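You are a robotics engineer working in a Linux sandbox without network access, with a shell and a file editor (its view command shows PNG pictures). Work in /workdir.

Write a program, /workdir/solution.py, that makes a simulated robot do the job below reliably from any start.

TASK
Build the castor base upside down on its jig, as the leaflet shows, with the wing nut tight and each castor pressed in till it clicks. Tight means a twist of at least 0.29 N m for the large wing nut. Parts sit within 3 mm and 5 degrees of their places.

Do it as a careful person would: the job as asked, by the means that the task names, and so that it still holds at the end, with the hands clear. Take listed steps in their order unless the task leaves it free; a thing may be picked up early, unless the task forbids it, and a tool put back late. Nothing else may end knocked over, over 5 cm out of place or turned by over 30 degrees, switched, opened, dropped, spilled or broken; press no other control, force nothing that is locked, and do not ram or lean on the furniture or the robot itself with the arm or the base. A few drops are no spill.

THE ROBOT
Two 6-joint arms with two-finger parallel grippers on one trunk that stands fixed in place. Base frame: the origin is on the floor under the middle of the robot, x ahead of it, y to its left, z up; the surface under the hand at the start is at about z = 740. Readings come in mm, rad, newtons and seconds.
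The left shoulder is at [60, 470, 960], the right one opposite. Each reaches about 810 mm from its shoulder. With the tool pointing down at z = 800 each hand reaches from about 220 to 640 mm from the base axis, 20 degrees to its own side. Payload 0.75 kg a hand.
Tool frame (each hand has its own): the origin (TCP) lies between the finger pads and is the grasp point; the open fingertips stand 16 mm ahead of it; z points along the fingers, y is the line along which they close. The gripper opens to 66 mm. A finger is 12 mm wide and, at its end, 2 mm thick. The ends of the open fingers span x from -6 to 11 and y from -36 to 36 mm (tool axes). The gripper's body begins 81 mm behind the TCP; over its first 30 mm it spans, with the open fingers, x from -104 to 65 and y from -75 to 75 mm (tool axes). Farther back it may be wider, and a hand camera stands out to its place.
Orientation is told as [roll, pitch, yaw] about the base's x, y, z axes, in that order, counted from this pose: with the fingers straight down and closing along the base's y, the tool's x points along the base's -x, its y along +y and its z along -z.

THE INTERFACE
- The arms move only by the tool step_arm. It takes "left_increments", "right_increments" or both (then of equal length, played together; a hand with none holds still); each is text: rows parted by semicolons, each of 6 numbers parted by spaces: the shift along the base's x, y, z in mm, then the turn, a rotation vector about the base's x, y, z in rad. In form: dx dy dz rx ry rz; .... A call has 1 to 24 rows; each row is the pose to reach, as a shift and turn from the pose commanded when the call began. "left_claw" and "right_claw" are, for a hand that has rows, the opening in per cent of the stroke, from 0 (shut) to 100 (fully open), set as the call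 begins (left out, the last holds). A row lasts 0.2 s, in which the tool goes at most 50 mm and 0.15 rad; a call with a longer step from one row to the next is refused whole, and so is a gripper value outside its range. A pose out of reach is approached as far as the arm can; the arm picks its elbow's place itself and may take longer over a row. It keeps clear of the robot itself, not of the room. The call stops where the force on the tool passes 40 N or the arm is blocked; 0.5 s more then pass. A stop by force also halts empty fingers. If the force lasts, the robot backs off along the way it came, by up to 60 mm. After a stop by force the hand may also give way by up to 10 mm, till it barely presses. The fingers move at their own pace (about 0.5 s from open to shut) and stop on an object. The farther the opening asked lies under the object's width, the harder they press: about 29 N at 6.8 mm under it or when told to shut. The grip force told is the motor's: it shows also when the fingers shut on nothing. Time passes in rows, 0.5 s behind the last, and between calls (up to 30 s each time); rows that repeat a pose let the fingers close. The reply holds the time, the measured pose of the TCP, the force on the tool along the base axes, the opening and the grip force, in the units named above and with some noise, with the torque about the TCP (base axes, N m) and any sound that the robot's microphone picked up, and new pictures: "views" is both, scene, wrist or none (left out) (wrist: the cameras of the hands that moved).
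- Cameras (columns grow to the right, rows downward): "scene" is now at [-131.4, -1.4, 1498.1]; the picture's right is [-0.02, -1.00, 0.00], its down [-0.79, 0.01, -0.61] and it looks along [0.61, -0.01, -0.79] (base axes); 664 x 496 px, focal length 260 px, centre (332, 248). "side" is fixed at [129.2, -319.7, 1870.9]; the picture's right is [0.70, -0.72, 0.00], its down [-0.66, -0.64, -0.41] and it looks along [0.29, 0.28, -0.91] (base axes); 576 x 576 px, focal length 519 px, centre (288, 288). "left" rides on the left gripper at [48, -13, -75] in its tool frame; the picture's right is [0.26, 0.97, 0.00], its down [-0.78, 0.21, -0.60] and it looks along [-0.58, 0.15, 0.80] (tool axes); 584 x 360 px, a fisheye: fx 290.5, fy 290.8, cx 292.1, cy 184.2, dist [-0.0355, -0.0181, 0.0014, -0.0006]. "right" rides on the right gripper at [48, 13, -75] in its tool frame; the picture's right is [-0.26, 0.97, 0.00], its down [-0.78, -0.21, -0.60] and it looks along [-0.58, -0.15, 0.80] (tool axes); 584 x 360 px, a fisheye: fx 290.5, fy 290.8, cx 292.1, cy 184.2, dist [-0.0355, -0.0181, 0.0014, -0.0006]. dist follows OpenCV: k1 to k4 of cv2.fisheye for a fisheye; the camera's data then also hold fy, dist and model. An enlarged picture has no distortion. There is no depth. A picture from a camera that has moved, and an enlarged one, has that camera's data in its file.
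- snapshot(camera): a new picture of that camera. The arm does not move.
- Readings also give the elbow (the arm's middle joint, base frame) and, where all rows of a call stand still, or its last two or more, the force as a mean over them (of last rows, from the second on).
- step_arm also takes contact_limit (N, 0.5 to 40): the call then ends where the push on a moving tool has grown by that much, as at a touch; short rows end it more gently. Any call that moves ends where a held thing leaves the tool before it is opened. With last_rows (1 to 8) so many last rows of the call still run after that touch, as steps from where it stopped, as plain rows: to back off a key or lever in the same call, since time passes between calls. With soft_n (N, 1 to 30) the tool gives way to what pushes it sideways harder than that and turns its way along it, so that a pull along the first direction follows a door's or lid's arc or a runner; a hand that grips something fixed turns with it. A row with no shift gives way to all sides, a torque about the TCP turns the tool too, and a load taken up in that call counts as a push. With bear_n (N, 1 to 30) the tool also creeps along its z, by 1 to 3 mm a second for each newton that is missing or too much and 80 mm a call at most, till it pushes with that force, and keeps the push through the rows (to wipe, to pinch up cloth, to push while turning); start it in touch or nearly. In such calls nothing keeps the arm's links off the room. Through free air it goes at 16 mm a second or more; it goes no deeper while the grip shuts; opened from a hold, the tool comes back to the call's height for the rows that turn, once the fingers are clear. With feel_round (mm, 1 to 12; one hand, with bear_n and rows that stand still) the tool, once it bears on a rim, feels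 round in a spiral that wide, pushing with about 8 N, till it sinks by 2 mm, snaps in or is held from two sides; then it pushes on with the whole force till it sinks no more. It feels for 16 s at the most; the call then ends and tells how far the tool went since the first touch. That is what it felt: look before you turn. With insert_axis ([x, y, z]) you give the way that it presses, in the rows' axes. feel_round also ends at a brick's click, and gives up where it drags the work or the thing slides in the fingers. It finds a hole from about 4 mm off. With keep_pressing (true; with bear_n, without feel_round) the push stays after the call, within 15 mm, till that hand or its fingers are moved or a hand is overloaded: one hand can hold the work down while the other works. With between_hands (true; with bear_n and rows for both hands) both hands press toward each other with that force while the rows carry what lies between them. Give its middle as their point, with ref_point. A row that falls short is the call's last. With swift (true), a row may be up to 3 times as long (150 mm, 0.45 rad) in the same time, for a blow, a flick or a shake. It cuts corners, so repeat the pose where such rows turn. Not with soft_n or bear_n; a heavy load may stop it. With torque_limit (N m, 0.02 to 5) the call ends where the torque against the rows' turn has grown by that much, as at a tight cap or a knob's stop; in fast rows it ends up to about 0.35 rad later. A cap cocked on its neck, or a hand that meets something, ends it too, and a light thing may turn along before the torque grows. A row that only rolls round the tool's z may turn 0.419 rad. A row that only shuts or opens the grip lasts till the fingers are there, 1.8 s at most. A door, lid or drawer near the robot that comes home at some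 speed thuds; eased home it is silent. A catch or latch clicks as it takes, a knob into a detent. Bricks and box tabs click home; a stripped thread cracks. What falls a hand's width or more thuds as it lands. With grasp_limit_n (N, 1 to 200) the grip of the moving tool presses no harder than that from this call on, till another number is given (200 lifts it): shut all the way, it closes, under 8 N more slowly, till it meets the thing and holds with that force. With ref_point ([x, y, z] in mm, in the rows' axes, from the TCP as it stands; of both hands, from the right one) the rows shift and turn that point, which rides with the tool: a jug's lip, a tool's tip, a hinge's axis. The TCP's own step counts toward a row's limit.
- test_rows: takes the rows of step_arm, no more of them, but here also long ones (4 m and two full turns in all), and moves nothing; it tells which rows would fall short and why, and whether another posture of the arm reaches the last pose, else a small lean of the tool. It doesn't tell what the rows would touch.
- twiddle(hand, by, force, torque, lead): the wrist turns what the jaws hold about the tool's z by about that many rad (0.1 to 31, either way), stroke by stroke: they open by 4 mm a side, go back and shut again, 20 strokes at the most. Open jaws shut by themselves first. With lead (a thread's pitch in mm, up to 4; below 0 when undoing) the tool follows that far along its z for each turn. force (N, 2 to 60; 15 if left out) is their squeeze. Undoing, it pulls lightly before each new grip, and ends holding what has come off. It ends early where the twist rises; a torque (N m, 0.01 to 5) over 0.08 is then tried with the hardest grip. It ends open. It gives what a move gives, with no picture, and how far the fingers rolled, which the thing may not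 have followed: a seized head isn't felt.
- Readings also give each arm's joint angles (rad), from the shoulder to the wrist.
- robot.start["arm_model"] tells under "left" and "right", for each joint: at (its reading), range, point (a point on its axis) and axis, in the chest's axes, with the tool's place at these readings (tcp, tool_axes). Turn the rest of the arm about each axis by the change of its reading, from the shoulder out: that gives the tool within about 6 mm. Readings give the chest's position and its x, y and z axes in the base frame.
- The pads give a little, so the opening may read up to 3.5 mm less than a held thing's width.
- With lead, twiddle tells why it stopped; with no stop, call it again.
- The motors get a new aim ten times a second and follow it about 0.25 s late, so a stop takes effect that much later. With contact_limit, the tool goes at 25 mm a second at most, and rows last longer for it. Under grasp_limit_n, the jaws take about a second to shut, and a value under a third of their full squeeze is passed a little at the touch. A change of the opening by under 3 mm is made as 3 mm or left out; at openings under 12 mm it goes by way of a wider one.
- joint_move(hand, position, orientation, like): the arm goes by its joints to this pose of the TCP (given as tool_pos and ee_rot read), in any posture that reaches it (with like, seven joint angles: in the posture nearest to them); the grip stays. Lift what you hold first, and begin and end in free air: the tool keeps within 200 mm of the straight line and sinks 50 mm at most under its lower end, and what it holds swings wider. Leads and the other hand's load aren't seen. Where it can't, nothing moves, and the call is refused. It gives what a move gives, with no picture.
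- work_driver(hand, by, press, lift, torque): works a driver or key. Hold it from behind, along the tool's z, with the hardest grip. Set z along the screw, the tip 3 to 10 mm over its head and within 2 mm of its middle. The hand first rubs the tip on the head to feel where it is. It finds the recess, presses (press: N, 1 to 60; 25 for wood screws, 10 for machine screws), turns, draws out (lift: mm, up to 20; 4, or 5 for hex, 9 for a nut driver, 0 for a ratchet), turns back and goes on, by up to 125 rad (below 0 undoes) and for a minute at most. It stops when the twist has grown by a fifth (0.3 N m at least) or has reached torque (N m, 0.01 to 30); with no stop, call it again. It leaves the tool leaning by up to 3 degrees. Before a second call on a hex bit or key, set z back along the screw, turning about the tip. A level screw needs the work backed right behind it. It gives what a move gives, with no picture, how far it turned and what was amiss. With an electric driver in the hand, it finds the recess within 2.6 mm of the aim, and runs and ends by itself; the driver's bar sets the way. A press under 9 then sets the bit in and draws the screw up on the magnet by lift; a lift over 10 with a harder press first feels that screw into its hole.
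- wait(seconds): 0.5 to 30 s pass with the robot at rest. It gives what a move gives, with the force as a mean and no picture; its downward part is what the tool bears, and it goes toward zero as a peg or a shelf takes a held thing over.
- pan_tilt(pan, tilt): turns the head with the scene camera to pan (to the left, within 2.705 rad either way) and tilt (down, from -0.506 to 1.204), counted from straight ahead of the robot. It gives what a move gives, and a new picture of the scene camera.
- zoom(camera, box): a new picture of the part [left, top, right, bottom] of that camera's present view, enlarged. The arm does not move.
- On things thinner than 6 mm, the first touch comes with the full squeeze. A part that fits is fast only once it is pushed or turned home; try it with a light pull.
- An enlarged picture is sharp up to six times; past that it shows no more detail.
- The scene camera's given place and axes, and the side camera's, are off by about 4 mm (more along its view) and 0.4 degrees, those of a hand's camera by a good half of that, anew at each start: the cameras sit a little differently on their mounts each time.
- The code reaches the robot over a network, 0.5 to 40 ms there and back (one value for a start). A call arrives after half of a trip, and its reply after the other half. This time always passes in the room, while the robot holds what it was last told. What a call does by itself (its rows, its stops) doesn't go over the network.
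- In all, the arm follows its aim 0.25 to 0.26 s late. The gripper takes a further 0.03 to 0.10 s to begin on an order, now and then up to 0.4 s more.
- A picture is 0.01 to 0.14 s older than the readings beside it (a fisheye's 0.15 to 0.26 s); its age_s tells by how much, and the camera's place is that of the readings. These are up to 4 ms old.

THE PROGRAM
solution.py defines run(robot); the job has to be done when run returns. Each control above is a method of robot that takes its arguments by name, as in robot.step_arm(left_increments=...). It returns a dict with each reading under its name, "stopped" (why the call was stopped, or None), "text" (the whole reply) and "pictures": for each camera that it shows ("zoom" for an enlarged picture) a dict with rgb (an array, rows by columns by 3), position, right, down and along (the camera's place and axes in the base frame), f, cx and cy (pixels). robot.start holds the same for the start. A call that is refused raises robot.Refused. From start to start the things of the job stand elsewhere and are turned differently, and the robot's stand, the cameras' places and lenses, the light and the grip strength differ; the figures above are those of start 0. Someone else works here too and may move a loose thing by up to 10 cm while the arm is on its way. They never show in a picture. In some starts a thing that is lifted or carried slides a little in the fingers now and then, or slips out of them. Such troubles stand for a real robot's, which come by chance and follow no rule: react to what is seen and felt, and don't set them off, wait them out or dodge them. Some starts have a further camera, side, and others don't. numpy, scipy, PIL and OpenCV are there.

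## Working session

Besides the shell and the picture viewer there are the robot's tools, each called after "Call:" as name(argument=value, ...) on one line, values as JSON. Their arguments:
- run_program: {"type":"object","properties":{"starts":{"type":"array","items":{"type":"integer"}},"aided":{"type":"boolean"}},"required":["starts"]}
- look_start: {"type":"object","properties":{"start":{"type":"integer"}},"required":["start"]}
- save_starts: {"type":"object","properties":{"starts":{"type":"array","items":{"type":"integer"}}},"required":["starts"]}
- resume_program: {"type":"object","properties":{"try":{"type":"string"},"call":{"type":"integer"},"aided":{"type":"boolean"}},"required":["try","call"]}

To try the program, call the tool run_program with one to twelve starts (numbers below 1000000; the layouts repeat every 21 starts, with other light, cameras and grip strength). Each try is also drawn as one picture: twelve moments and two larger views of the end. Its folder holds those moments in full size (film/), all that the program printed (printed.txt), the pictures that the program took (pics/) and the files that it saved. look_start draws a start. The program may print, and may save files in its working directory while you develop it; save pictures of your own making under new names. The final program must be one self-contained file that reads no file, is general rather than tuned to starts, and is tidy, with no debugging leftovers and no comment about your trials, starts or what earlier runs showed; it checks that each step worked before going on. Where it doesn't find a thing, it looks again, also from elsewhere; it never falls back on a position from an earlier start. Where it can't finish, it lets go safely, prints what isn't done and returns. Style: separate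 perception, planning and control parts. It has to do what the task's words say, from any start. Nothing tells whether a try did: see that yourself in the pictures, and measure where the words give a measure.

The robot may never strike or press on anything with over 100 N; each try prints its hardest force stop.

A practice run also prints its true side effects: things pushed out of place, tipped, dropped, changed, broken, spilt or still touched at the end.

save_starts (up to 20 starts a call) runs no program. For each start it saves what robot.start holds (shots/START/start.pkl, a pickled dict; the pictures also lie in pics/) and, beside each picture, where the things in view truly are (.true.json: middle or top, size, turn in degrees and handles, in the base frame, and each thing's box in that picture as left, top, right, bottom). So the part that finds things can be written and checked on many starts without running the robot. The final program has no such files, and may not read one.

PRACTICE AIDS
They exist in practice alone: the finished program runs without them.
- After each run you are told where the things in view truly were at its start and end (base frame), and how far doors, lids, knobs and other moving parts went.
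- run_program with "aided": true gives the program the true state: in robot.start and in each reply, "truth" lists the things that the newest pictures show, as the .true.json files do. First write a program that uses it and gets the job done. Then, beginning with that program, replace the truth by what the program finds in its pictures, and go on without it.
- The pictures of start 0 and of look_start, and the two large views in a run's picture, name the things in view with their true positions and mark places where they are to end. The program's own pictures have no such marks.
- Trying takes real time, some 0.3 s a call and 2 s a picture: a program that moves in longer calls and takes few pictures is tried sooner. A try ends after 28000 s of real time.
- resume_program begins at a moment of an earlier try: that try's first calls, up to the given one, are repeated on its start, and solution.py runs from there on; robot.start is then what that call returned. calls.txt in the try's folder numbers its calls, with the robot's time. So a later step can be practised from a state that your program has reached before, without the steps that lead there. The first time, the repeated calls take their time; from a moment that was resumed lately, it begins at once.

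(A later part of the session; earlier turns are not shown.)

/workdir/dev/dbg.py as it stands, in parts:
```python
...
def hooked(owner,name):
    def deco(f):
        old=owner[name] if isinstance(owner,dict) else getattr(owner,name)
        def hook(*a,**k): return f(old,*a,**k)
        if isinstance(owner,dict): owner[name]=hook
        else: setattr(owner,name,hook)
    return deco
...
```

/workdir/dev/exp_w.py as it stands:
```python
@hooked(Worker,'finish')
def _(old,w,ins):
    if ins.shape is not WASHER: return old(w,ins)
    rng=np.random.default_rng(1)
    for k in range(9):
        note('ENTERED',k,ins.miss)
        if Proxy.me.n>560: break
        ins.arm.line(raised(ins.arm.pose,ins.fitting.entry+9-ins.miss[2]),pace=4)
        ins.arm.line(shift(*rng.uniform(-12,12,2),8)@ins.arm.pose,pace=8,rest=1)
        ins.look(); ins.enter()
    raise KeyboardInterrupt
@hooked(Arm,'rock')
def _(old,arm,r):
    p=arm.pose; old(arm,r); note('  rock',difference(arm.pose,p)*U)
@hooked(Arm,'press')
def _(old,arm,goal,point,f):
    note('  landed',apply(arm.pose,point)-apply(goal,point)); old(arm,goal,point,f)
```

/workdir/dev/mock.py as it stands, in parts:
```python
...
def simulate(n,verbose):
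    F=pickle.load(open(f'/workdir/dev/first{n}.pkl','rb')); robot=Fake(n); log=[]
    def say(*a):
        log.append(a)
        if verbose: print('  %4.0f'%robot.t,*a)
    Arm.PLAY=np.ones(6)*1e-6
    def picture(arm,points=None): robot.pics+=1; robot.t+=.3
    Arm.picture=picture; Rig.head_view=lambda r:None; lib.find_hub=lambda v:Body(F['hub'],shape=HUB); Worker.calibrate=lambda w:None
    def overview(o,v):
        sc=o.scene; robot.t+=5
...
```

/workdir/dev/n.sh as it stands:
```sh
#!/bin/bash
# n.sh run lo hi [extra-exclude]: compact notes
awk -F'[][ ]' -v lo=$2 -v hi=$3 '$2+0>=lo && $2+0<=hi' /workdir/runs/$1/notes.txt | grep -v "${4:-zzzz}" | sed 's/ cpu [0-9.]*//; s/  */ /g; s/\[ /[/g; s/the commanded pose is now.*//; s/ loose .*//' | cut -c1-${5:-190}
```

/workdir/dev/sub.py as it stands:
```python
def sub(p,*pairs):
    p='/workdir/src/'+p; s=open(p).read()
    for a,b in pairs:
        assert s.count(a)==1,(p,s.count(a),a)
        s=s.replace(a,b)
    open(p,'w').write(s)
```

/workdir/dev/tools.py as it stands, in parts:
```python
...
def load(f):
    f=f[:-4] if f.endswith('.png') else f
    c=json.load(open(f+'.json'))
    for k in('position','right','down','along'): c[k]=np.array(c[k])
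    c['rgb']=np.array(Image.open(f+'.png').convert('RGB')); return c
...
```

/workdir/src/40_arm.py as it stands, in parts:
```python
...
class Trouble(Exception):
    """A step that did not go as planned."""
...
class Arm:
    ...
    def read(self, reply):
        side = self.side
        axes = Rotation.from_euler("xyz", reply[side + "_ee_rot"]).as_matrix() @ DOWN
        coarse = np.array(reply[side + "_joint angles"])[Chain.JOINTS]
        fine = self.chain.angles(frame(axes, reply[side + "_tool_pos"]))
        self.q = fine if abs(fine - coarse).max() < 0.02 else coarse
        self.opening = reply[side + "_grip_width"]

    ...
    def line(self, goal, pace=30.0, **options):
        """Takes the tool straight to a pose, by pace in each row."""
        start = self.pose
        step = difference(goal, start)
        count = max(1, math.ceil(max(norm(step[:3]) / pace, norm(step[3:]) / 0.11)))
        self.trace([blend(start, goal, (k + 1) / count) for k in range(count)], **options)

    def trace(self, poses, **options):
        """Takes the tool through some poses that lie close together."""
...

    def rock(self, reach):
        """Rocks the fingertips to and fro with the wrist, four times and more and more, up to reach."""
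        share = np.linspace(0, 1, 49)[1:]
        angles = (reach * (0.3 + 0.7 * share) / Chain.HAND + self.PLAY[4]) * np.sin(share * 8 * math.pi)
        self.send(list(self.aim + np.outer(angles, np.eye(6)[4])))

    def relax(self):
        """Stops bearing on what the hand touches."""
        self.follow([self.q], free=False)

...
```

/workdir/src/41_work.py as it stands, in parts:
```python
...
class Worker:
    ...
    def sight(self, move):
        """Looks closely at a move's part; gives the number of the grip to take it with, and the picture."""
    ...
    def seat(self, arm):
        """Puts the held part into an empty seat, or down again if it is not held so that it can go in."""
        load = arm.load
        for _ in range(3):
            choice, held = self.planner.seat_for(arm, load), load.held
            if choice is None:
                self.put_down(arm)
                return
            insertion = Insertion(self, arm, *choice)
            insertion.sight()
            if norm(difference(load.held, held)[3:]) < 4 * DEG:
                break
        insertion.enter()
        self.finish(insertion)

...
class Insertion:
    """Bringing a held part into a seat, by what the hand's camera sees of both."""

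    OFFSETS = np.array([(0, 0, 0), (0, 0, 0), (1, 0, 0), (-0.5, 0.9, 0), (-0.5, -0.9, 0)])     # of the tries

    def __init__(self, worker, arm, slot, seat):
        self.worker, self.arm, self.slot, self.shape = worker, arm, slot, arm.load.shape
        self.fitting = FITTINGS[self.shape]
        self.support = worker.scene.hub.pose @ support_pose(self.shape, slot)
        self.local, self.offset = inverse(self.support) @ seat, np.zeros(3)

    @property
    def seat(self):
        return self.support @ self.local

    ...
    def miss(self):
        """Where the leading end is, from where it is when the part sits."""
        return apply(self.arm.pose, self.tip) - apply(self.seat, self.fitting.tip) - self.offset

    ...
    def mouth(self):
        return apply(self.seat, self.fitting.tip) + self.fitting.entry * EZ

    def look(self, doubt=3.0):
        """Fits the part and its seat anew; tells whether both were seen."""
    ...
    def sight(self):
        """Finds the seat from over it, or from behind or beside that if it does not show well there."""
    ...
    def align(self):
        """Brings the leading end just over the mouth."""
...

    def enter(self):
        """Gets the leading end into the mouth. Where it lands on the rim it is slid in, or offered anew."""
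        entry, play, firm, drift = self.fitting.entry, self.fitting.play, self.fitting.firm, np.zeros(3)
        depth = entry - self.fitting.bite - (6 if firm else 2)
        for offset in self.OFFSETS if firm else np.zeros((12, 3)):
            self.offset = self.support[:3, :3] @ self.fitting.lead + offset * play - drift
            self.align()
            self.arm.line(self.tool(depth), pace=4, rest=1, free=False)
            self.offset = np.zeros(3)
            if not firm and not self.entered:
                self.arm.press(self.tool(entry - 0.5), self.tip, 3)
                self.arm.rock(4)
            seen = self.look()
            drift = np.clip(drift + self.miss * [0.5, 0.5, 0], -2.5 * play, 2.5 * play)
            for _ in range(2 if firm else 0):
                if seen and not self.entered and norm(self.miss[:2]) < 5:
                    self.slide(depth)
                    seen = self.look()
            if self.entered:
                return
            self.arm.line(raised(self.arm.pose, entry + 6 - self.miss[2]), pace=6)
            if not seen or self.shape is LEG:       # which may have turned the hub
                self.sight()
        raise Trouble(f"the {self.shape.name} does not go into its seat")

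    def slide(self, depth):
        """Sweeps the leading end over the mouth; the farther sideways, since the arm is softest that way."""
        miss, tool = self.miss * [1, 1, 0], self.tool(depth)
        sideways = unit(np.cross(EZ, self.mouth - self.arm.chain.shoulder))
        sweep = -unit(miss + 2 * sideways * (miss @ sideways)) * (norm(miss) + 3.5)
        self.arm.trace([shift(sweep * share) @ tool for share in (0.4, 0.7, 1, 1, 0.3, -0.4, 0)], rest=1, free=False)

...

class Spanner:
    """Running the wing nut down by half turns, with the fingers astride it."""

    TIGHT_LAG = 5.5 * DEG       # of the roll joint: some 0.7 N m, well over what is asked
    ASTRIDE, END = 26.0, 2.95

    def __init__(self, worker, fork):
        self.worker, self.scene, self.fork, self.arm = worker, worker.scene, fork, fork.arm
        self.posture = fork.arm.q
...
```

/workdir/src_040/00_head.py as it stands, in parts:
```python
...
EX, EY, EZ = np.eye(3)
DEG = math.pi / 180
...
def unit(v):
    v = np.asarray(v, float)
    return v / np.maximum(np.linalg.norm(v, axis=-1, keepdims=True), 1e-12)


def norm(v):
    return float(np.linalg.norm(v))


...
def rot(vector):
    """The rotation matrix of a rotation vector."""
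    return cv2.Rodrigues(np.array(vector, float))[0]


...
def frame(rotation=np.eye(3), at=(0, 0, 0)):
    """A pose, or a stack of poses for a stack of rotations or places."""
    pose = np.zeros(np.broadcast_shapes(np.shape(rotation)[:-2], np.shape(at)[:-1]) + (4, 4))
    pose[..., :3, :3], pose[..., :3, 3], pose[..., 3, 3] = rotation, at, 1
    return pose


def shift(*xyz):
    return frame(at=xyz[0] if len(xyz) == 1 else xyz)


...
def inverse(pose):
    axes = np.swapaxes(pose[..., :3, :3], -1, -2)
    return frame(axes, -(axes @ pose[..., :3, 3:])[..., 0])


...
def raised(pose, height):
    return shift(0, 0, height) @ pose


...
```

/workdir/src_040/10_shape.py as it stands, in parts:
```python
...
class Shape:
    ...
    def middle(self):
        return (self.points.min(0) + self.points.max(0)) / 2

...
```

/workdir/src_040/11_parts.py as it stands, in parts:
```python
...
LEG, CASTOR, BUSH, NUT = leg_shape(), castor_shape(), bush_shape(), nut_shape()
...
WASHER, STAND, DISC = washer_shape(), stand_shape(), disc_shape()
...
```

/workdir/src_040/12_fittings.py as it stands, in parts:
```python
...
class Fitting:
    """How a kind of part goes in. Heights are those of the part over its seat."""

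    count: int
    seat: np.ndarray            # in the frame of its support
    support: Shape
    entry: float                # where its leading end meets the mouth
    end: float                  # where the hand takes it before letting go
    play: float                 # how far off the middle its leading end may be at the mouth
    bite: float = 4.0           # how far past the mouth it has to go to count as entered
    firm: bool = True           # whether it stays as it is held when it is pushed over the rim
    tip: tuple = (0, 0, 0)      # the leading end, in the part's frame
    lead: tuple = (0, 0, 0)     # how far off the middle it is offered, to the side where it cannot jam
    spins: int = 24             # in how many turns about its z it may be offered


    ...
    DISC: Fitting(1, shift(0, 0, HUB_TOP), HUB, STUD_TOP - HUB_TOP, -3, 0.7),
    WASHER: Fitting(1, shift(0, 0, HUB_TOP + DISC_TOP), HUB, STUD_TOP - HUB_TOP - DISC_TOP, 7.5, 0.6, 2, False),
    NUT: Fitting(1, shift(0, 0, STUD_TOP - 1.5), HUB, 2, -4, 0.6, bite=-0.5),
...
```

```bash
cd /workdir && python3 - <<'E'
import sys,re; sys.path.insert(0,'/workdir/dev')
from sub import sub
s=open('src/40_arm.py').read()
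a=s.index('    def rock'); b=s.index('    def relax')
s=s[:a]+s[b:]; open('src/40_arm.py','w').write(s)
s=open('src/41_work.py').read()
a=s.index('    def enter(self):'); b=s.index('    def slide(self')
s=s[:a]+'''    def enter(self):
        """Gets the leading end into the mouth. Where it lands on the rim, it is lifted and offered anew."""
        for count in range(self.TRIES):
            seen = self.offer(count)
            if self.entered:
                return
            self.arm.line(raised(self.arm.pose, self.fitting.entry + 6 - self.miss[2]), pace=6)
            if not seen or self.shape is LEG:       # which may have turned the hub
                self.sight()
        raise Trouble(f"the {self.shape.name} does not go into its seat")

    def offer(self, count):
        """Lowers the part into the mouth, and slides it in if it lands on the rim; tells whether it was seen."""
        play, depth = self.fitting.play, self.fitting.entry - self.fitting.bite - 6
        self.offset = self.support[:3, :3] @ self.fitting.lead + self.OFFSETS[count] * play - self.drift
        self.align()
        self.arm.line(self.tool(depth), pace=4, rest=1, free=False)
        self.offset = np.zeros(3)
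        seen = self.look()
        self.drift = np.clip(self.drift + self.miss * [0.5, 0.5, 0], -2.5 * play, 2.5 * play)
        for _ in range(2):
            if seen and not self.entered and norm(self.miss[:2]) < 5:
                self.slide(depth)
                seen = self.look()
        return seen

'''+s[b:]
s=s.replace('''class Spanner:''','''class WasherInsertion(Insertion):
    """A washer's hole is too narrow to be hit outright.

    The washer is landed aslant and short of the middle. As it is drawn on, the stud's tip rises
    into the hole, centres it and stops it. It is then levelled and lowered.
    """

    TRIES, SLANT = 8, 7 * DEG
    WAY = [         # how far over the mouth, how far past the middle and how much of the slant
        (1, -2.5, 1), (-1.5, -2.5, 1), (-3.5, -2.5, 1), (-3.5, -1.3, 1), (-3.5, 0, 1), (-3.5, 1.3, 1),
        (-3.5, 2.5, 1), (-3.5, 2.5, 1), (-4, 1.7, 0.6), (-4.5, 0.8, 0.3), (-5, 0, 0)]

    def __init__(self, *arguments):
        super().__init__(*arguments)
        self.slant = np.zeros(3)

    def tool(self, height):
        return shift(self.offset + height * EZ) @ frame(
            rot(self.slant) @ self.seat[:3, :3], self.seat[:3, 3]) @ inverse(self.arm.load.held)

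    def waypoint(self, height, past, share):
        away = unit((self.mouth - self.arm.chain.shoulder) * [1, 1, 0])
        self.offset, self.slant = away * past, np.cross(away, EZ) * self.SLANT * share
        return self.tool(self.fitting.entry + height)

    def offer(self, count):
        self.waypoint(*self.WAY[0])
        self.align()
        self.arm.trace([self.waypoint(*point) for point in self.WAY], rest=1, free=False)
        return self.look()


class Spanner:''')
open('src/41_work.py','w').write(s)
sub('41_work.py',('''    OFFSETS = np.array([(0, 0, 0), (0, 0, 0), (1, 0, 0), (-0.5, 0.9, 0), (-0.5, -0.9, 0)])     # of the tries
''','''    OFFSETS = np.array([(0, 0, 0), (0, 0, 0), (1, 0, 0), (-0.5, 0.9, 0), (-0.5, -0.9, 0)])     # of the tries
    TRIES = len(OFFSETS)
'''),('''        self.local, self.offset = inverse(self.support) @ seat, np.zeros(3)
''','''        self.local = inverse(self.support) @ seat
        self.offset = np.zeros(3)       # how far off the middle it is being offered
        self.drift = np.zeros(3)        # how far it tends to stray on its way down
'''),('''            insertion = Insertion(self, arm, *choice)''','''            insertion = (WasherInsertion if load.shape is WASHER else Insertion)(self, arm, *choice)'''))
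sub('12_fittings.py',('''    firm: bool = True           # whether it stays as it is held when it is pushed over the rim
''',''),('''7.5, 0.6, 2, False),''','''7.5, 0.6, bite=2),'''))
s=open('dev/exp_w.py').read()
s=s[:s.index("@hooked(Arm,'rock')")]+"WasherInsertion.TRIES=4\n"
open('dev/exp_w.py','w').write(s)
E
dev/mk.sh "$(cat dev/exp_w.py)" "RESUME='/workdir/runs/040_start27/st/0411.pkl'" "AFTER=lambda j:setattr(j,'troubles',0)" "UNTIL=lambda j:j.troubles>0 or Proxy.me.n>430"; cd dev; OMP_NUM_THREADS=1 python3 mock.py 6
```

```text
built
6 ok t 903 cpu 34 calls 568 pics 126 stage 5 turns 9 tuck 0 {'bush': 0.9, 'leg': 1.04, 'clam': 1.14, 'wash': 0.77, 'wing': 1.08, 'cast': 1.63}
```

Call:
resume_program(try="040_start27", call=411)

```text
start 27: the program ran to its end; ended at 483 s after 53 calls; force stops 0; side effects: sb washer is still touched; picture: runs/045_start27/film.png
truly, at the start (base frame, mm): stool leg middle [329.0, 413.0, 760.0], turned 88.0 degrees; castor bush middle [535.0, -264.0, 752.0], turned 53.0 degrees; stool leg middle [282.0, 213.0, 760.0], turned -91.0 degrees; castor bush middle [478.0, -359.0, 752.0], turned 115.0 degrees; stool leg middle [445.0, 321.0, 760.0], turned 78.0 degrees; castor bush middle [461.0, -242.0, 752.0], turned 27.0 degrees; stool leg middle [541.0, 403.0, 760.0], turned 91.0 degrees; castor bush middle [707.0, -170.0, 752.0], turned 5.0 degrees; stool leg middle [666.0, 295.0, 760.0], turned -140.0 degrees; castor bush middle [559.0, -114.0, 764.0], turned -171.0 degrees; clamp disc middle [665.0, -250.0, 748.0], turned -90.0 degrees; clamp washer middle [330.0, -250.0, 763.0], turned -90.0 degrees; stool castor middle [300.0, -455.0, 761.0], turned -95.0 degrees; stool castor middle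 [379.0, -219.0, 761.0], turned -6.0 degrees; stool castor middle [484.0, -501.0, 761.0], turned 66.0 degrees; stool castor middle [560.0, -458.0, 761.0], turned 50.0 degrees
truly, at the end (base frame, mm): stool leg middle [379.0, -4.0, 782.0], turned -171.0 degrees; castor bush middle [535.0, -264.0, 752.0], turned 53.0 degrees; stool leg middle [476.0, -106.0, 782.0], turned -102.0 degrees; castor bush middle [478.0, -359.0, 752.0], turned 115.0 degrees; stool leg middle [607.0, -46.0, 782.0], turned -30.0 degrees; castor bush middle [461.0, -242.0, 752.0], turned 27.0 degrees; stool leg middle [590.0, 98.0, 782.0], turned 42.0 degrees; castor bush middle [707.0, -170.0, 752.0], turned 5.0 degrees; stool leg middle [447.0, 125.0, 782.0], turned 116.0 degrees; castor bush middle [391.0, -504.0, 752.0], turned 20.0 degrees; clamp disc middle [500.0, 16.0, 810.0], turned -67.0 degrees; clamp washer middle [500.0, 15.0, 835.0], turned 124.0 degrees; stool castor middle [300.0, -455.0, 761.0], turned -95.0 degrees; stool castor middle [377.0, -206.0, 761.0], turned -12.0 degrees; stool castor middle [484.0, -501.0, 761.0], turned 66.0 degrees; stool castor middle [560.0, -458.0, 761.0], turned 50.0 degrees
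Trying again: the washer does not go into its seat.
```

```bash
cd /workdir; dev/n.sh 045_start27 424 950 "find_\|sync" 120 | sed 's/ w 28.*//' | head -120
```

```text
[425 443s] grasp 50 tilt 23 q [0.61 0.65 1.71 0.09 1.24 0.08] miss [1. -1.1 -1.5 -0. -0.1 0.7] width 28.8 of 30.0 F [-6.
[426 445s] lift [1.6 2.5 28.4 1.1 -0.4 0.9] res 5.89
[430 452s] look miss [4.8 2.8 25.9] rot [0.3 0.4 -0.1] F [5. 3.4 -0.8]
[437 457s] look miss [0.2 -0.4 13.8] rot [-0.2 0.2 0.1] F [4.3 3.7 -0.6]
[439 460s] look miss [1.7 1.7 11.7] rot [0.7 -0.8 0. ] F [-3.4 -4.2 4.5]
[444 463s] look miss [-0.5 -0.2 15.5] rot [-0.5 0.1 -0.2] F [4.3 3.4 -0.6]
[446 466s] look miss [1.3 0.8 11.5] rot [0.6 -0.6 -0.1] F [-5.6 -3.5 3.9]
[453 471s] look miss [-0.5 -0.3 14.8] rot [-0.1 -0.1 0.1] F [1.2 0.6 -0.9]
[455 474s] look miss [1.7 1.7 11.7] rot [0.6 -0.6 -0. ] F [-5.3 -5.1 3.5]
[461 478s] look miss [-0.3 -0.3 15.5] rot [-0.1 0.3 -0.2] F [2.6 2.8 -1.6]
[463 482s] look miss [0.8 0.5 11.5] rot [0.6 -0.4 -0.2] F [-4.5 -4. 3.8]
[464 483s] TROUBLE Trouble the washer does not go into its seat ['fit_one', 'carry_out', '_', 'carry_out', 'seat', 'ente
[464 483s] END
```

```bash
cd /workdir; wc -l src/*.py; cat src/41_work.py
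```

```text
   125 src/00_head.py
   130 src/10_shape.py
   236 src/11_parts.py
    35 src/12_fittings.py
   217 src/20_fit.py
    49 src/21_relief.py
   151 src/22_search.py
   254 src/23_survey.py
   127 src/24_scene.py
   272 src/25_observer.py
    82 src/26_calib.py
   114 src/30_kin.py
   146 src/31_space.py
   105 src/32_grips.py
   294 src/33_plan.py
   288 src/40_arm.py
   573 src/41_work.py
   151 src/90_job.py
  3349 total


def field(point, half):
    """The corners of a cube round a point, for a picture to take in."""
    return point + half * np.array(list(itertools.product((-1, 1), repeat=3)))


class Worker:
    """The skills: moving about, looking, taking, putting down, seating and turning the hub."""

    def __init__(self, rig, scene):
        self.rig, self.scene = rig, scene
        self.observer, self.planner = Observer(scene), Planner(scene, rig.arms)

    def route(self, arm, pose, opening=None):
        """The joint angles on a free way to a pose, or to one very near it; or None."""
        q, points = arm.chain.nearest(pose), arm.points(arm.opening if opening is None else opening)
        miss = difference(pose, arm.chain.forward(q))
        if norm(miss[:3]) > 8 or norm(miss[3:]) > 10 * DEG:
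            return None
        return Space(self.scene).route(arm.chain, arm.q, q, points, arm.mass)

    def travel(self, arm, pose, opening=None, rest=0):
        """Takes a hand through free air to a pose, and keeps it still there for some rows."""
        q = arm.chain.nearest(pose)
        resync = norm(difference(pose, arm.pose)[:3]) > 150 and arm.chain.allows(q, 0.04)
        for _ in range(2):
            route = self.route(arm, pose, opening)
            if route is None:
                raise Trouble(f"the {arm.side} arm has no free way to where it is needed")
            arm.follow(route, opening, 0 if resync else rest)
            if abs(arm.q - q).max() < 0.3 and norm(difference(arm.chain.forward(q), arm.pose)[:3]) < 50:
                break
        else:
            raise Trouble(f"the {arm.side} arm does not get to where it is needed")
        if resync:
            with contextlib.suppress(Trouble):
                arm.sync(q)
            arm.send([arm.aim] * rest)

    def park(self, but=None):
        for arm in self.rig.arms:
            pose = park_pose(arm.chain)
            if arm is not but and norm(difference(pose, arm.pose)[:3]) > 50:
                self.travel(arm, pose)

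    def look_from(self, arm, tool, opening=None):
        """Brings a hand to where its camera has a good view of what it would grip at a tool pose."""
        pose = Space(self.scene).above(look_pose(tool), arm.points(opening or arm.opening), 6)
        self.travel(arm, pose, opening, rest=2)

    def picture_of(self, arm, body):
        return arm.picture(apply(body.pose, body.shape.corners(22)))

    def calibrate(self):
        """Looks at the hub from some sides with each hand, to learn how the arms truly stand."""
        hub, calibration = self.scene.hub, Calibration(self.rig.arms, self.scene.hub)
        for arm in self.rig.arms:
            found = 0
            for view in ((0, 55, 240), (40, 45, 230), (0, 58, 240, 69), (-40, 45, 230), (0, 58, 240, -69),
                         (20, 38, 270), (-20, 38, 270), (0, 45, 300)):
                pose = view_pose(arm, self.scene.centre + 50 * EZ, *view)
                if found < 5 and arm.chain.allows(arm.chain.solve(pose), 0.05):
                    self.travel(arm, pose, arm.STROKE, rest=2)
                    picture = arm.picture()
                    if mount := find_mount(picture, arm.mount, arm.fingers()):
                        calibration.add(arm, mount, False)
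                    if find_camera(picture, hub, 0.05 if found else 0.2):
                        calibration.add(arm, picture.camera, True)
                        calibration.solve()
                        found += 1
            self.park()
            if found < 3:
                raise Trouble(f"the {arm.side} hand's camera does not find the hub")

    def survey(self):
        """Looks over the work top with the head, and from close by at fitted parts that it misses."""
        self.park()
        view, gone = self.rig.head_view(), []
        for shape, slot in self.observer.overview(view):
            seat = (self.scene.hub.pose @ seat_pose(shape, slot))[:3, 3]
            arm = self.approach(seat)
            if arm and not self.observer.confirm(arm.picture(field(seat, 70)), shape, slot):
                gone.append(self.scene.fitted.pop((shape, slot)))
        if gone:
            self.observer.overview(view)

    def approach(self, point):
        """Brings a hand to where its camera has a wide view of a point; gives the arm, or None."""
        arm = min(self.rig.arms, key=lambda arm: norm(point - arm.chain.shoulder))
        space = Space(self.scene)
        for view in itertools.product((0, 35, -35), (70, 58, 82, 46), (260, 320)):
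            pose = view_pose(arm, point, *view)
            if arm.chain.allows(arm.chain.solve(pose), 0.05) and space.clearance(pose, arm.points()) > space.GAP:
                self.park(but=arm)
                self.travel(arm, pose, arm.STROKE, rest=2)
                return arm
        return None

    def inspect(self, point, shape):
        """Looks for loose parts of a kind round a point, with the camera of the nearer hand."""
        if arm := self.approach(point):
            self.observer.close_view(arm.picture(), shape)

    def sight(self, move):
        """Looks closely at a move's part; gives the number of the grip to take it with, and the picture."""
        arm, body, grips = move.arm, move.body, GRIPS[move.body.shape]
        grip = self.planner.grip_for(move, 0.15)
        self.park(but=arm)
        for _ in range(3):
            self.look_from(arm, body.pose @ grips.poses[grip], grips.openings[grip])
            view = self.picture_of(arm, body)
            if not self.observer.refine(view, body):
                self.scene.forget(body)
                self.inspect(body.centre, body.shape)
                raise Mislaid(body)
            grip = self.planner.grip_for(move, 1.0)
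            if grip is None:
                raise Replan
            if abs(arm.chain.solve(look_pose(body.pose @ grips.poses[grip])) - arm.q).max() < 0.6:
                break
        return grip, view

    def reach(self, arm, tool, opening):
        """Brings the open fingers down round what they are to grip."""
        over = Space(self.scene).above(tool, hand_points(arm.chain, opening))
        self.travel(arm, over, opening)
        arm.settle(over, 1.5, 5.0, 1.5 * DEG, tries=2)
        arm.line(tool, pace=10)
        if difference(tool, arm.pose)[2] < -7:
            raise Trouble("the fingers met something on their way down")
        arm.settle(tool, 0.9, 1.1, 1.5 * DEG, tries=3)

    def grasp(self, arm, body, grip):
        grips = GRIPS[body.shape]
        tool, opening = body.pose @ grips.poses[grip], grips.openings[grip]
        if apply(tool, hand_points(arm.chain, opening))[:, 2].min() < TABLE + 1:
            tool = raised(tool, -1.2)       # a flat part is taken with the fingertips on the work top
        self.reach(arm, tool, opening)
        arm.grip(0)
        if not -4 < arm.opening - grips.widths[grip] < 3:
            raise Trouble(f"the fingers did not close on the {body.shape.name} as planned")
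        held = inverse(arm.pose) @ body.pose
        held = shift(0, -(held @ grips.poses[grip])[1, 3], 0) @ held
        self.scene.loose.remove(body)
        arm.load = Load(body.shape, arm.pose, held, grips.widths[grip], opening, grips.swivels[grip])

    def lift(self, arm):
        start = arm.pose
        for _ in range(2):
            if difference(arm.pose, start)[2] < 14:
                arm.trace([raised(arm.pose, height) for height in (4, 9, 18, 32)])
        self.check_grip(arm)

    def check_grip(self, arm):
        if arm.opening < arm.load.width - 8:
            raise Trouble(f"the {arm.load.shape.name} has slipped out of the fingers")

    def look_at_load(self, arm, around=np.zeros((0, 3))):
        """Fits the held part anew; gives the picture, which takes in some more points, and the part's body."""
        self.check_grip(arm)
        load = arm.load
        cloud = apply(load.held, load.shape.cloud)
        view = arm.picture(np.r_[around, apply(arm.pose, cloud[np.linalg.norm(cloud, axis=1) < 65]),
                                 field(apply(arm.pose, PAD), 22)])
        body = self.observer.find_load(view, arm.pose, load)
        return view, body or Body(arm.pose @ load.held, shape=load.shape)

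    def release(self, arm, expected):
        """Lets go and looks where the part has come to rest; gives the picture and the part's body."""
        tool, body = arm.pose, Body(expected, shape=arm.load.shape)
        self.scene.loose.append(body)
        arm.unload()
        self.look_from(arm, tool)
        view = self.picture_of(arm, body)
        if not self.observer.find_released(view, body):
            self.scene.loose.remove(body)
            raise Mislaid(body)
        return view, body

    def put_down(self, arm, staging=None):
        """Puts the held part on a free place of the work top."""
        load = arm.load
        staging = staging or self.planner.staging(Body(load.tool @ load.held, shape=load.shape))
        for _ in range(3):
            places, held = staging.best(Space(self.scene), arm, load), load.held
            place = next((place for place in places if self.route(arm, raised(place, 25) @ inverse(held)) is not None), None)
            if place is None:
                break
            self.travel(arm, raised(place, 25) @ inverse(held), rest=2)
            self.look_at_load(arm)
            if norm(difference(load.held, held)[3:]) < 8 * DEG:
                self.set_down(arm, place)
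                return
        self.put_back(arm)
        raise Trouble(f"no place was found for the {load.shape.name}")

    def set_down(self, arm, place):
        tool = place @ inverse(arm.load.held)
        arm.line(raised(tool, 6), pace=10)
        arm.settle(raised(tool, 5), 3.0, 1.5, 1.0 * DEG, tries=2)
        arm.line(raised(tool, -2.5), pace=3, free=False)
        self.release(arm, place)

    def seat(self, arm):
        """Puts the held part into an empty seat, or down again if it is not held so that it can go in."""
        load = arm.load
        for _ in range(3):
            choice, held = self.planner.seat_for(arm, load), load.held
            if choice is None:
                self.put_down(arm)
                return
            insertion = (WasherInsertion if load.shape is WASHER else Insertion)(self, arm, *choice)
            insertion.sight()
            if norm(difference(load.held, held)[3:]) < 4 * DEG:
                break
        insertion.enter()
        self.finish(insertion)

    def finish(self, insertion):
        """Takes a part the rest of the way into its seat, lets go and checks that it sits."""
        arm = insertion.arm
        if insertion.shape is not CASTOR:
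            arm.line(insertion.tool(insertion.fitting.end), pace=6, free=False)
        elif insertion.press():
            self.leave_clicked(arm, Body(insertion.seat, shape=CASTOR), insertion.slot)
            return
        view, body = self.release(arm, insertion.seat)
        slot = self.observer.seated_slot(view, body)
        if slot is None:
            raise Replan
        self.scene.adopt(body, slot)

    def leave_clicked(self, arm, castor, slot):
        """Lets go of a castor that has clicked. It counts as fitted at once, so that it is not pulled at again."""
        tool = arm.pose
        self.scene.adopt(castor, slot)
        arm.unload()
        self.look_from(arm, tool)
        if not self.observer.confirm(self.picture_of(arm, castor), CASTOR, slot):
            raise Trouble("a castor is not to be seen in its seat")

    def carry_out(self, move):
        """Takes a loose part to its seat or to a staging place.

        One that sits already is left there; a castor that stands in its bush is pressed home.
        """
        arm, body = move.arm, move.body
        grip, view = self.sight(move)
        if body.shape is self.scene.next_shape() and body.shape is not CASTOR:
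            slot = self.observer.seated_slot(view, body)
            if slot is not None:
                self.scene.adopt(body, slot)
                return
        self.planner.tried.append(body.pose @ GRIPS[body.shape].poses[grip])
        self.grasp(arm, body, grip)
        slot = self.scene.slot_near(body)
        if body.shape is CASTOR and slot is not None and lean(body.pose) < 8 * DEG and not move.staging:
            insertion = Insertion(self, arm, slot, self.scene.seat_like(body, slot))
            insertion.look()
            self.finish(insertion)
        else:
            self.lift(arm)
            if move.staging:
                self.put_down(arm, move.staging)
            else:
                self.seat(arm)
        self.planner.tried.pop()

    def turn_hub(self, angle):
        """Turns the hub by as much of an angle as one push on a leg can."""
        push = self.planner.push(angle)
        if push is None:
            raise Trouble("no leg is within reach to turn the hub by")
        arm, scene = push.arm, self.scene
        riders = {body: inverse(scene.hub.pose) @ body.pose for body in scene.riders()}
        self.park(but=arm)
        self.travel(arm, Space(scene).above(push.start, hand_points(arm.chain, 0)), 0)
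        arm.line(push.start, pace=12)
        arm.settle(push.start, 2.0, 2.0, 2 * DEG, tries=1)
        arm.line(push.path[0], pace=6)
        arm.trace(push.path[1:], rest=1, free=False)
        for count in range(4):
            lack = wrap(heading(apply(push.path[-1], TIP) - scene.centre) - heading(apply(arm.pose, TIP) - scene.centre))
            if lack * np.sign(angle) < 1.5 * DEG or count == 3:
                break
            arm.catch_up(push.path[-1])
        scene.turn_hub(push.angle - lack)
        for body, pose in riders.items():
            body.pose = scene.hub.pose @ pose
        arm.line(arm.pose @ inverse(push.path[0]) @ blend(push.path[0], push.start, 0.6), pace=6)
        self.travel(arm, Space(scene).above(look_pose(arm.pose), arm.points(50), 6))
        arm.grip(50)
        self.look_at_leg(arm, push.slot)

    def look_at_leg(self, arm, slot):
        leg = Body(self.scene.hub.pose @ seat_pose(LEG, slot), shape=LEG)
        pose = self.observer.find_leg(self.picture_of(arm, leg), leg.pose, slot)
        if pose is None:
            raise Trouble("a fitted leg is not where it should be")
        return pose

    def tighten(self):
        """Holds a leg with one hand and runs the nut down with the other till it is tight."""
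        fork = self.planner.fork()
        brace = fork and self.planner.brace(fork)
        if not brace:
            raise Trouble("the nut and a leg are not both within reach")
        helper, slot, grip = brace
        self.park(but=helper)
        self.look_from(helper, self.scene.hub.pose @ seat_pose(LEG, slot) @ grip, 60)
        self.reach(helper, self.look_at_leg(helper, slot) @ grip, 60)
        helper.grip(0)
        if abs(helper.opening - 33) > 5:
            raise Trouble("the fingers did not close on a leg's end")
        helper.line(raised(helper.pose, -2), free=False)
        self.travel(fork.arm, fork.pose(STUD_TOP + 32), Arm.STROKE, rest=2)
        Spanner(self, fork).run()
        self.park(but=helper)
        helper.grip(60)

    def recover(self):
        """Frees the hands after a step that went wrong, and puts down what they still carry."""
        for arm in sorted(self.rig.arms, key=lambda arm: norm(arm.pose[:2, 3] - self.scene.centre[:2])):
            if arm.load and arm.opening < arm.load.width - 8:
                arm.load = None
            if not arm.load and 5 < arm.opening < 55:
                arm.relax()
                arm.grip(arm.opening + 10)
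            if way_up := Space(self.scene).climb(arm.chain, arm.q, arm.points(), arm.mass)[1:]:
                arm.follow(way_up, free=False)
            if not arm.synced:
                arm.sync()
        for arm in self.rig.arms:
            if arm.load:
                self.put_down(arm)

    def put_back(self, arm):
        """Lowers what a hand holds till it bears on something: where it was taken, if there is a way there."""
        with contextlib.suppress(Trouble):
            self.travel(arm, Space(self.scene).above(arm.load.tool, arm.points()))
        load, start = arm.load, arm.pose
        height = apply(start @ load.held, load.shape.cloud)[:, 2].min() - TABLE
        with contextlib.suppress(Trouble):
            for drop in np.arange(4, height + 10, 4):
                arm.line(raised(start, -drop), pace=4, free=False)
                if difference(arm.pose, start)[2] > 5 - drop:
                    break
        self.planner.hints.append(apply(arm.pose @ load.held, load.shape.middle))
        arm.unload()


class Insertion:
    """Bringing a held part into a seat, by what the hand's camera sees of both."""

    OFFSETS = np.array([(0, 0, 0), (0, 0, 0), (1, 0, 0), (-0.5, 0.9, 0), (-0.5, -0.9, 0)])     # of the tries
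    TRIES = len(OFFSETS)

    def __init__(self, worker, arm, slot, seat):
        self.worker, self.arm, self.slot, self.shape = worker, arm, slot, arm.load.shape
        self.fitting = FITTINGS[self.shape]
        self.support = worker.scene.hub.pose @ support_pose(self.shape, slot)
        self.local = inverse(self.support) @ seat
        self.offset = np.zeros(3)       # how far off the middle it is being offered
        self.drift = np.zeros(3)        # how far it tends to stray on its way down

    @property
    def seat(self):
        return self.support @ self.local

    @property
    def tip(self):
        """The part's leading end, in the tool's frame."""
        return apply(self.arm.load.held, self.fitting.tip)

    @property
    def miss(self):
        """Where the leading end is, from where it is when the part sits."""
        return apply(self.arm.pose, self.tip) - apply(self.seat, self.fitting.tip) - self.offset

    @property
    def entered(self):
        entry, bite = self.fitting.entry, self.fitting.bite
        return self.miss[2] < entry - bite and norm(self.miss[:2]) < max(2 * bite, 3)

    def tool(self, height):
        return shift(self.offset + height * EZ) @ self.seat @ inverse(self.arm.load.held)

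    @property
    def mouth(self):
        return apply(self.seat, self.fitting.tip) + self.fitting.entry * EZ

    def look(self, doubt=3.0):
        """Fits the part and its seat anew; tells whether both were seen."""
        on_leg = self.fitting.support is LEG
        around = field(self.mouth, 32) if on_leg else field(self.worker.scene.centre + 55 * EZ, 45)
        view, body = self.worker.look_at_load(self.arm, np.r_[around, field(self.mouth, 20)])
        support = self.worker.observer.find_support(view, self.shape, self.slot, self.support, [body], doubt)
        if support is not None:
            self.support = support
        return support is not None and body.support > 0

    def sight(self):
        """Finds the seat from over it, or from behind or beside that if it does not show well there."""
        arm, space, over = self.arm, Space(self.worker.scene), self.tool(self.fitting.entry + 14)
        back = unit((over @ arm.mount)[:3, 2] * [-1, -1, 0])
        steps = [back * distance for distance in (35, 70, 105)]
        steps += [np.cross(EZ, back) * side + EZ * rise for rise in (0, 20) for side in (50, -50)]
        poses = [over] + [space.above(shift(step) @ over, arm.points(), 5) for step in steps]
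        poses = [pose for pose in poses if arm.chain.allows(arm.chain.solve(pose), -0.02)]
        for pose in sorted(poses, key=self.outlook, reverse=True)[:3]:
            self.worker.travel(arm, pose, rest=2)
            if self.look():
                return
        raise Trouble(f"the {self.shape.name} and its seat are not both to be seen")

    def outlook(self, tool):
        """How well the camera sees the seat from a tool pose. A leg must not hide the hub's slots."""
        arm, rims = self.arm, apply(self.worker.scene.hub.pose, SLOT_RIMS)
        merit = min(arm.margin(tool, self.mouth), 35)
        if self.shape is LEG:
            covers = [(LEG, tool @ arm.load.held), *((finger.shape, tool @ finger.pose) for finger in arm.fingers())]
            merit += min((~hidden((tool @ arm.mount)[:3, 3], rims, covers)).sum(), 80)
        return merit

    def align(self):
        """Brings the leading end just over the mouth."""
        height, play = self.fitting.entry + 3.5, self.fitting.play
        if norm(self.miss[:2]) > 25:
            self.worker.travel(self.arm, self.tool(height + 10))
        self.arm.line(self.tool(height + 1), pace=8)
        for _ in range(3):
            self.arm.settle(self.tool(height), 0.75 * play, 1.8, 0.7 * DEG, tries=4, point=self.tip)
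            self.arm.send([self.arm.aim])
            self.look(doubt=1.0)
            if norm(self.miss[:2]) < play and norm(difference(self.tool(height), self.arm.pose)[3:]) < 1.3 * DEG:
                return

    def enter(self):
        """Gets the leading end into the mouth. Where it lands on the rim, it is lifted and offered anew."""
        for count in range(self.TRIES):
            seen = self.offer(count)
            if self.entered:
                return
            self.arm.line(raised(self.arm.pose, self.fitting.entry + 6 - self.miss[2]), pace=6)
            if not seen or self.shape is LEG:       # which may have turned the hub
                self.sight()
        raise Trouble(f"the {self.shape.name} does not go into its seat")

    def offer(self, count):
        """Lowers the part into the mouth, and slides it in if it lands on the rim; tells whether it was seen."""
        play, depth = self.fitting.play, self.fitting.entry - self.fitting.bite - 6
        self.offset = self.support[:3, :3] @ self.fitting.lead + self.OFFSETS[count] * play - self.drift
        self.align()
        self.arm.line(self.tool(depth), pace=4, rest=1, free=False)
        self.offset = np.zeros(3)
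        seen = self.look()
        self.drift = np.clip(self.drift + self.miss * [0.5, 0.5, 0], -2.5 * play, 2.5 * play)
        for _ in range(2):
            if seen and not self.entered and norm(self.miss[:2]) < 5:
                self.slide(depth)
                seen = self.look()
        return seen

    def slide(self, depth):
        """Sweeps the leading end over the mouth; the farther sideways, since the arm is softest that way."""
        miss, tool = self.miss * [1, 1, 0], self.tool(depth)
        sideways = unit(np.cross(EZ, self.mouth - self.arm.chain.shoulder))
        sweep = -unit(miss + 2 * sideways * (miss @ sideways)) * (norm(miss) + 3.5)
        self.arm.trace([shift(sweep * share) @ tool for share in (0.4, 0.7, 1, 1, 0.3, -0.4, 0)], rest=1, free=False)

    def press(self):
        """Presses the part down, harder and harder; tells whether it clicked."""
        rig = self.worker.rig
        snaps = rig.snaps
        with contextlib.suppress(Stopped):
            self.arm.line(self.tool(2), pace=4, free=False)
            for force in (10, 16, 21, 25):
                if rig.snaps == snaps:
                    self.arm.press(self.tool(0.5), self.tip, force)
        return rig.snaps > snaps


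class WasherInsertion(Insertion):
    """A washer's hole is too narrow to be hit outright.

    The washer is landed aslant and short of the middle. As it is drawn on, the stud's tip rises
    into the hole, centres it and stops it. It is then levelled and lowered.
    """

    TRIES, SLANT = 8, 7 * DEG
    WAY = [         # how far over the mouth, how far past the middle and how much of the slant
        (1, -2.5, 1), (-1.5, -2.5, 1), (-3.5, -2.5, 1), (-3.5, -1.3, 1), (-3.5, 0, 1), (-3.5, 1.3, 1),
        (-3.5, 2.5, 1), (-3.5, 2.5, 1), (-4, 1.7, 0.6), (-4.5, 0.8, 0.3), (-5, 0, 0)]

    def __init__(self, *arguments):
        super().__init__(*arguments)
        self.slant = np.zeros(3)

    def tool(self, height):
        return shift(self.offset + height * EZ) @ frame(
            rot(self.slant) @ self.seat[:3, :3], self.seat[:3, 3]) @ inverse(self.arm.load.held)

    def waypoint(self, height, past, share):
        away = unit((self.mouth - self.arm.chain.shoulder) * [1, 1, 0])
        self.offset, self.slant = away * past, np.cross(away, EZ) * self.SLANT * share
        return self.tool(self.fitting.entry + height)

    def offer(self, count):
        self.waypoint(*self.WAY[0])
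        self.align()
        self.arm.trace([self.waypoint(*point) for point in self.WAY], rest=1, free=False)
        return self.look()


class Spanner:
    """Running the wing nut down by half turns, with the fingers astride it."""

    TIGHT_LAG = 5.5 * DEG       # of the roll joint: some 0.7 N m, well over what is asked
    ASTRIDE, END = 26.0, 2.95

    def __init__(self, worker, fork):
        self.worker, self.scene, self.fork, self.arm = worker, worker.scene, fork, fork.arm
        self.posture = fork.arm.q

    def run(self):
        height = self.measure()
        for count in range(24):
            self.lower(self.fork.pose(max(HUB_TOP + DISC_TOP + WASHER_TOP + height + 4, 87)), first=not count)
            firm = self.stroke(slowly=height < 0.9)
            height = self.measure()
            if firm and height < 0.5:
                self.scene.tight = True
                return
        raise Trouble("the wing nut does not come down")

    def measure(self):
        """The nut's height over the washer."""
        height = self.worker.observer.find_nut(self.arm.picture(field(self.scene.centre + 78 * EZ, 45)))
        if height is None:
            raise Trouble("the wing nut is not to be seen on the stud")
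        return height

    def lower(self, pose, first):
        """Keeps the hand at a pose. Once it has rolled, its joints have shaken free of their friction."""
        miss = apply(pose, PAD) - apply(self.arm.pose, PAD)
        if first or norm(miss) > 12:
            self.arm.line(pose, pace=8)
            self.arm.settle(pose, 1.0, 1.5, 1.0 * DEG, point=PAD)
        elif norm(miss) > 1.5:
            self.arm.catch_up(pose)

    def stroke(self, slowly):
        """Turns the nut by up to half a turn; tells whether it came up tight."""
        arm, firm, self.posture = self.arm, False, self.arm.q
        self.roll(self.fork.roll_for(self.scene.hub.pose @ self.scene.fitted[NUT, 0]))
        for count in range(60):
            lag = np.subtract(*arm.rolled)
            step = (0.25 if lag < 2 * DEG else 0.12) if slowly else math.inf
            self.roll(min(arm.rolled[0] + step, self.END), *(() if count else (self.ASTRIDE, 3)))
            firm = np.subtract(*arm.rolled) > self.TIGHT_LAG
            if firm or arm.rolled[0] > self.END - 0.01:
                break
        self.roll(arm.rolled[1] - 0.2, arm.STROKE)
        self.roll(0, arm.STROKE, 1)
        return firm

    def roll(self, angle, opening=None, pause=0):
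        """Rolls the hand. The robot stops where a wing slips off a finger, which does no harm."""
        try:
            self.arm.roll(angle, opening, pause)
        except Stopped:
            self.arm.sync(np.r_[self.posture[:5], self.arm.q[5]])
```

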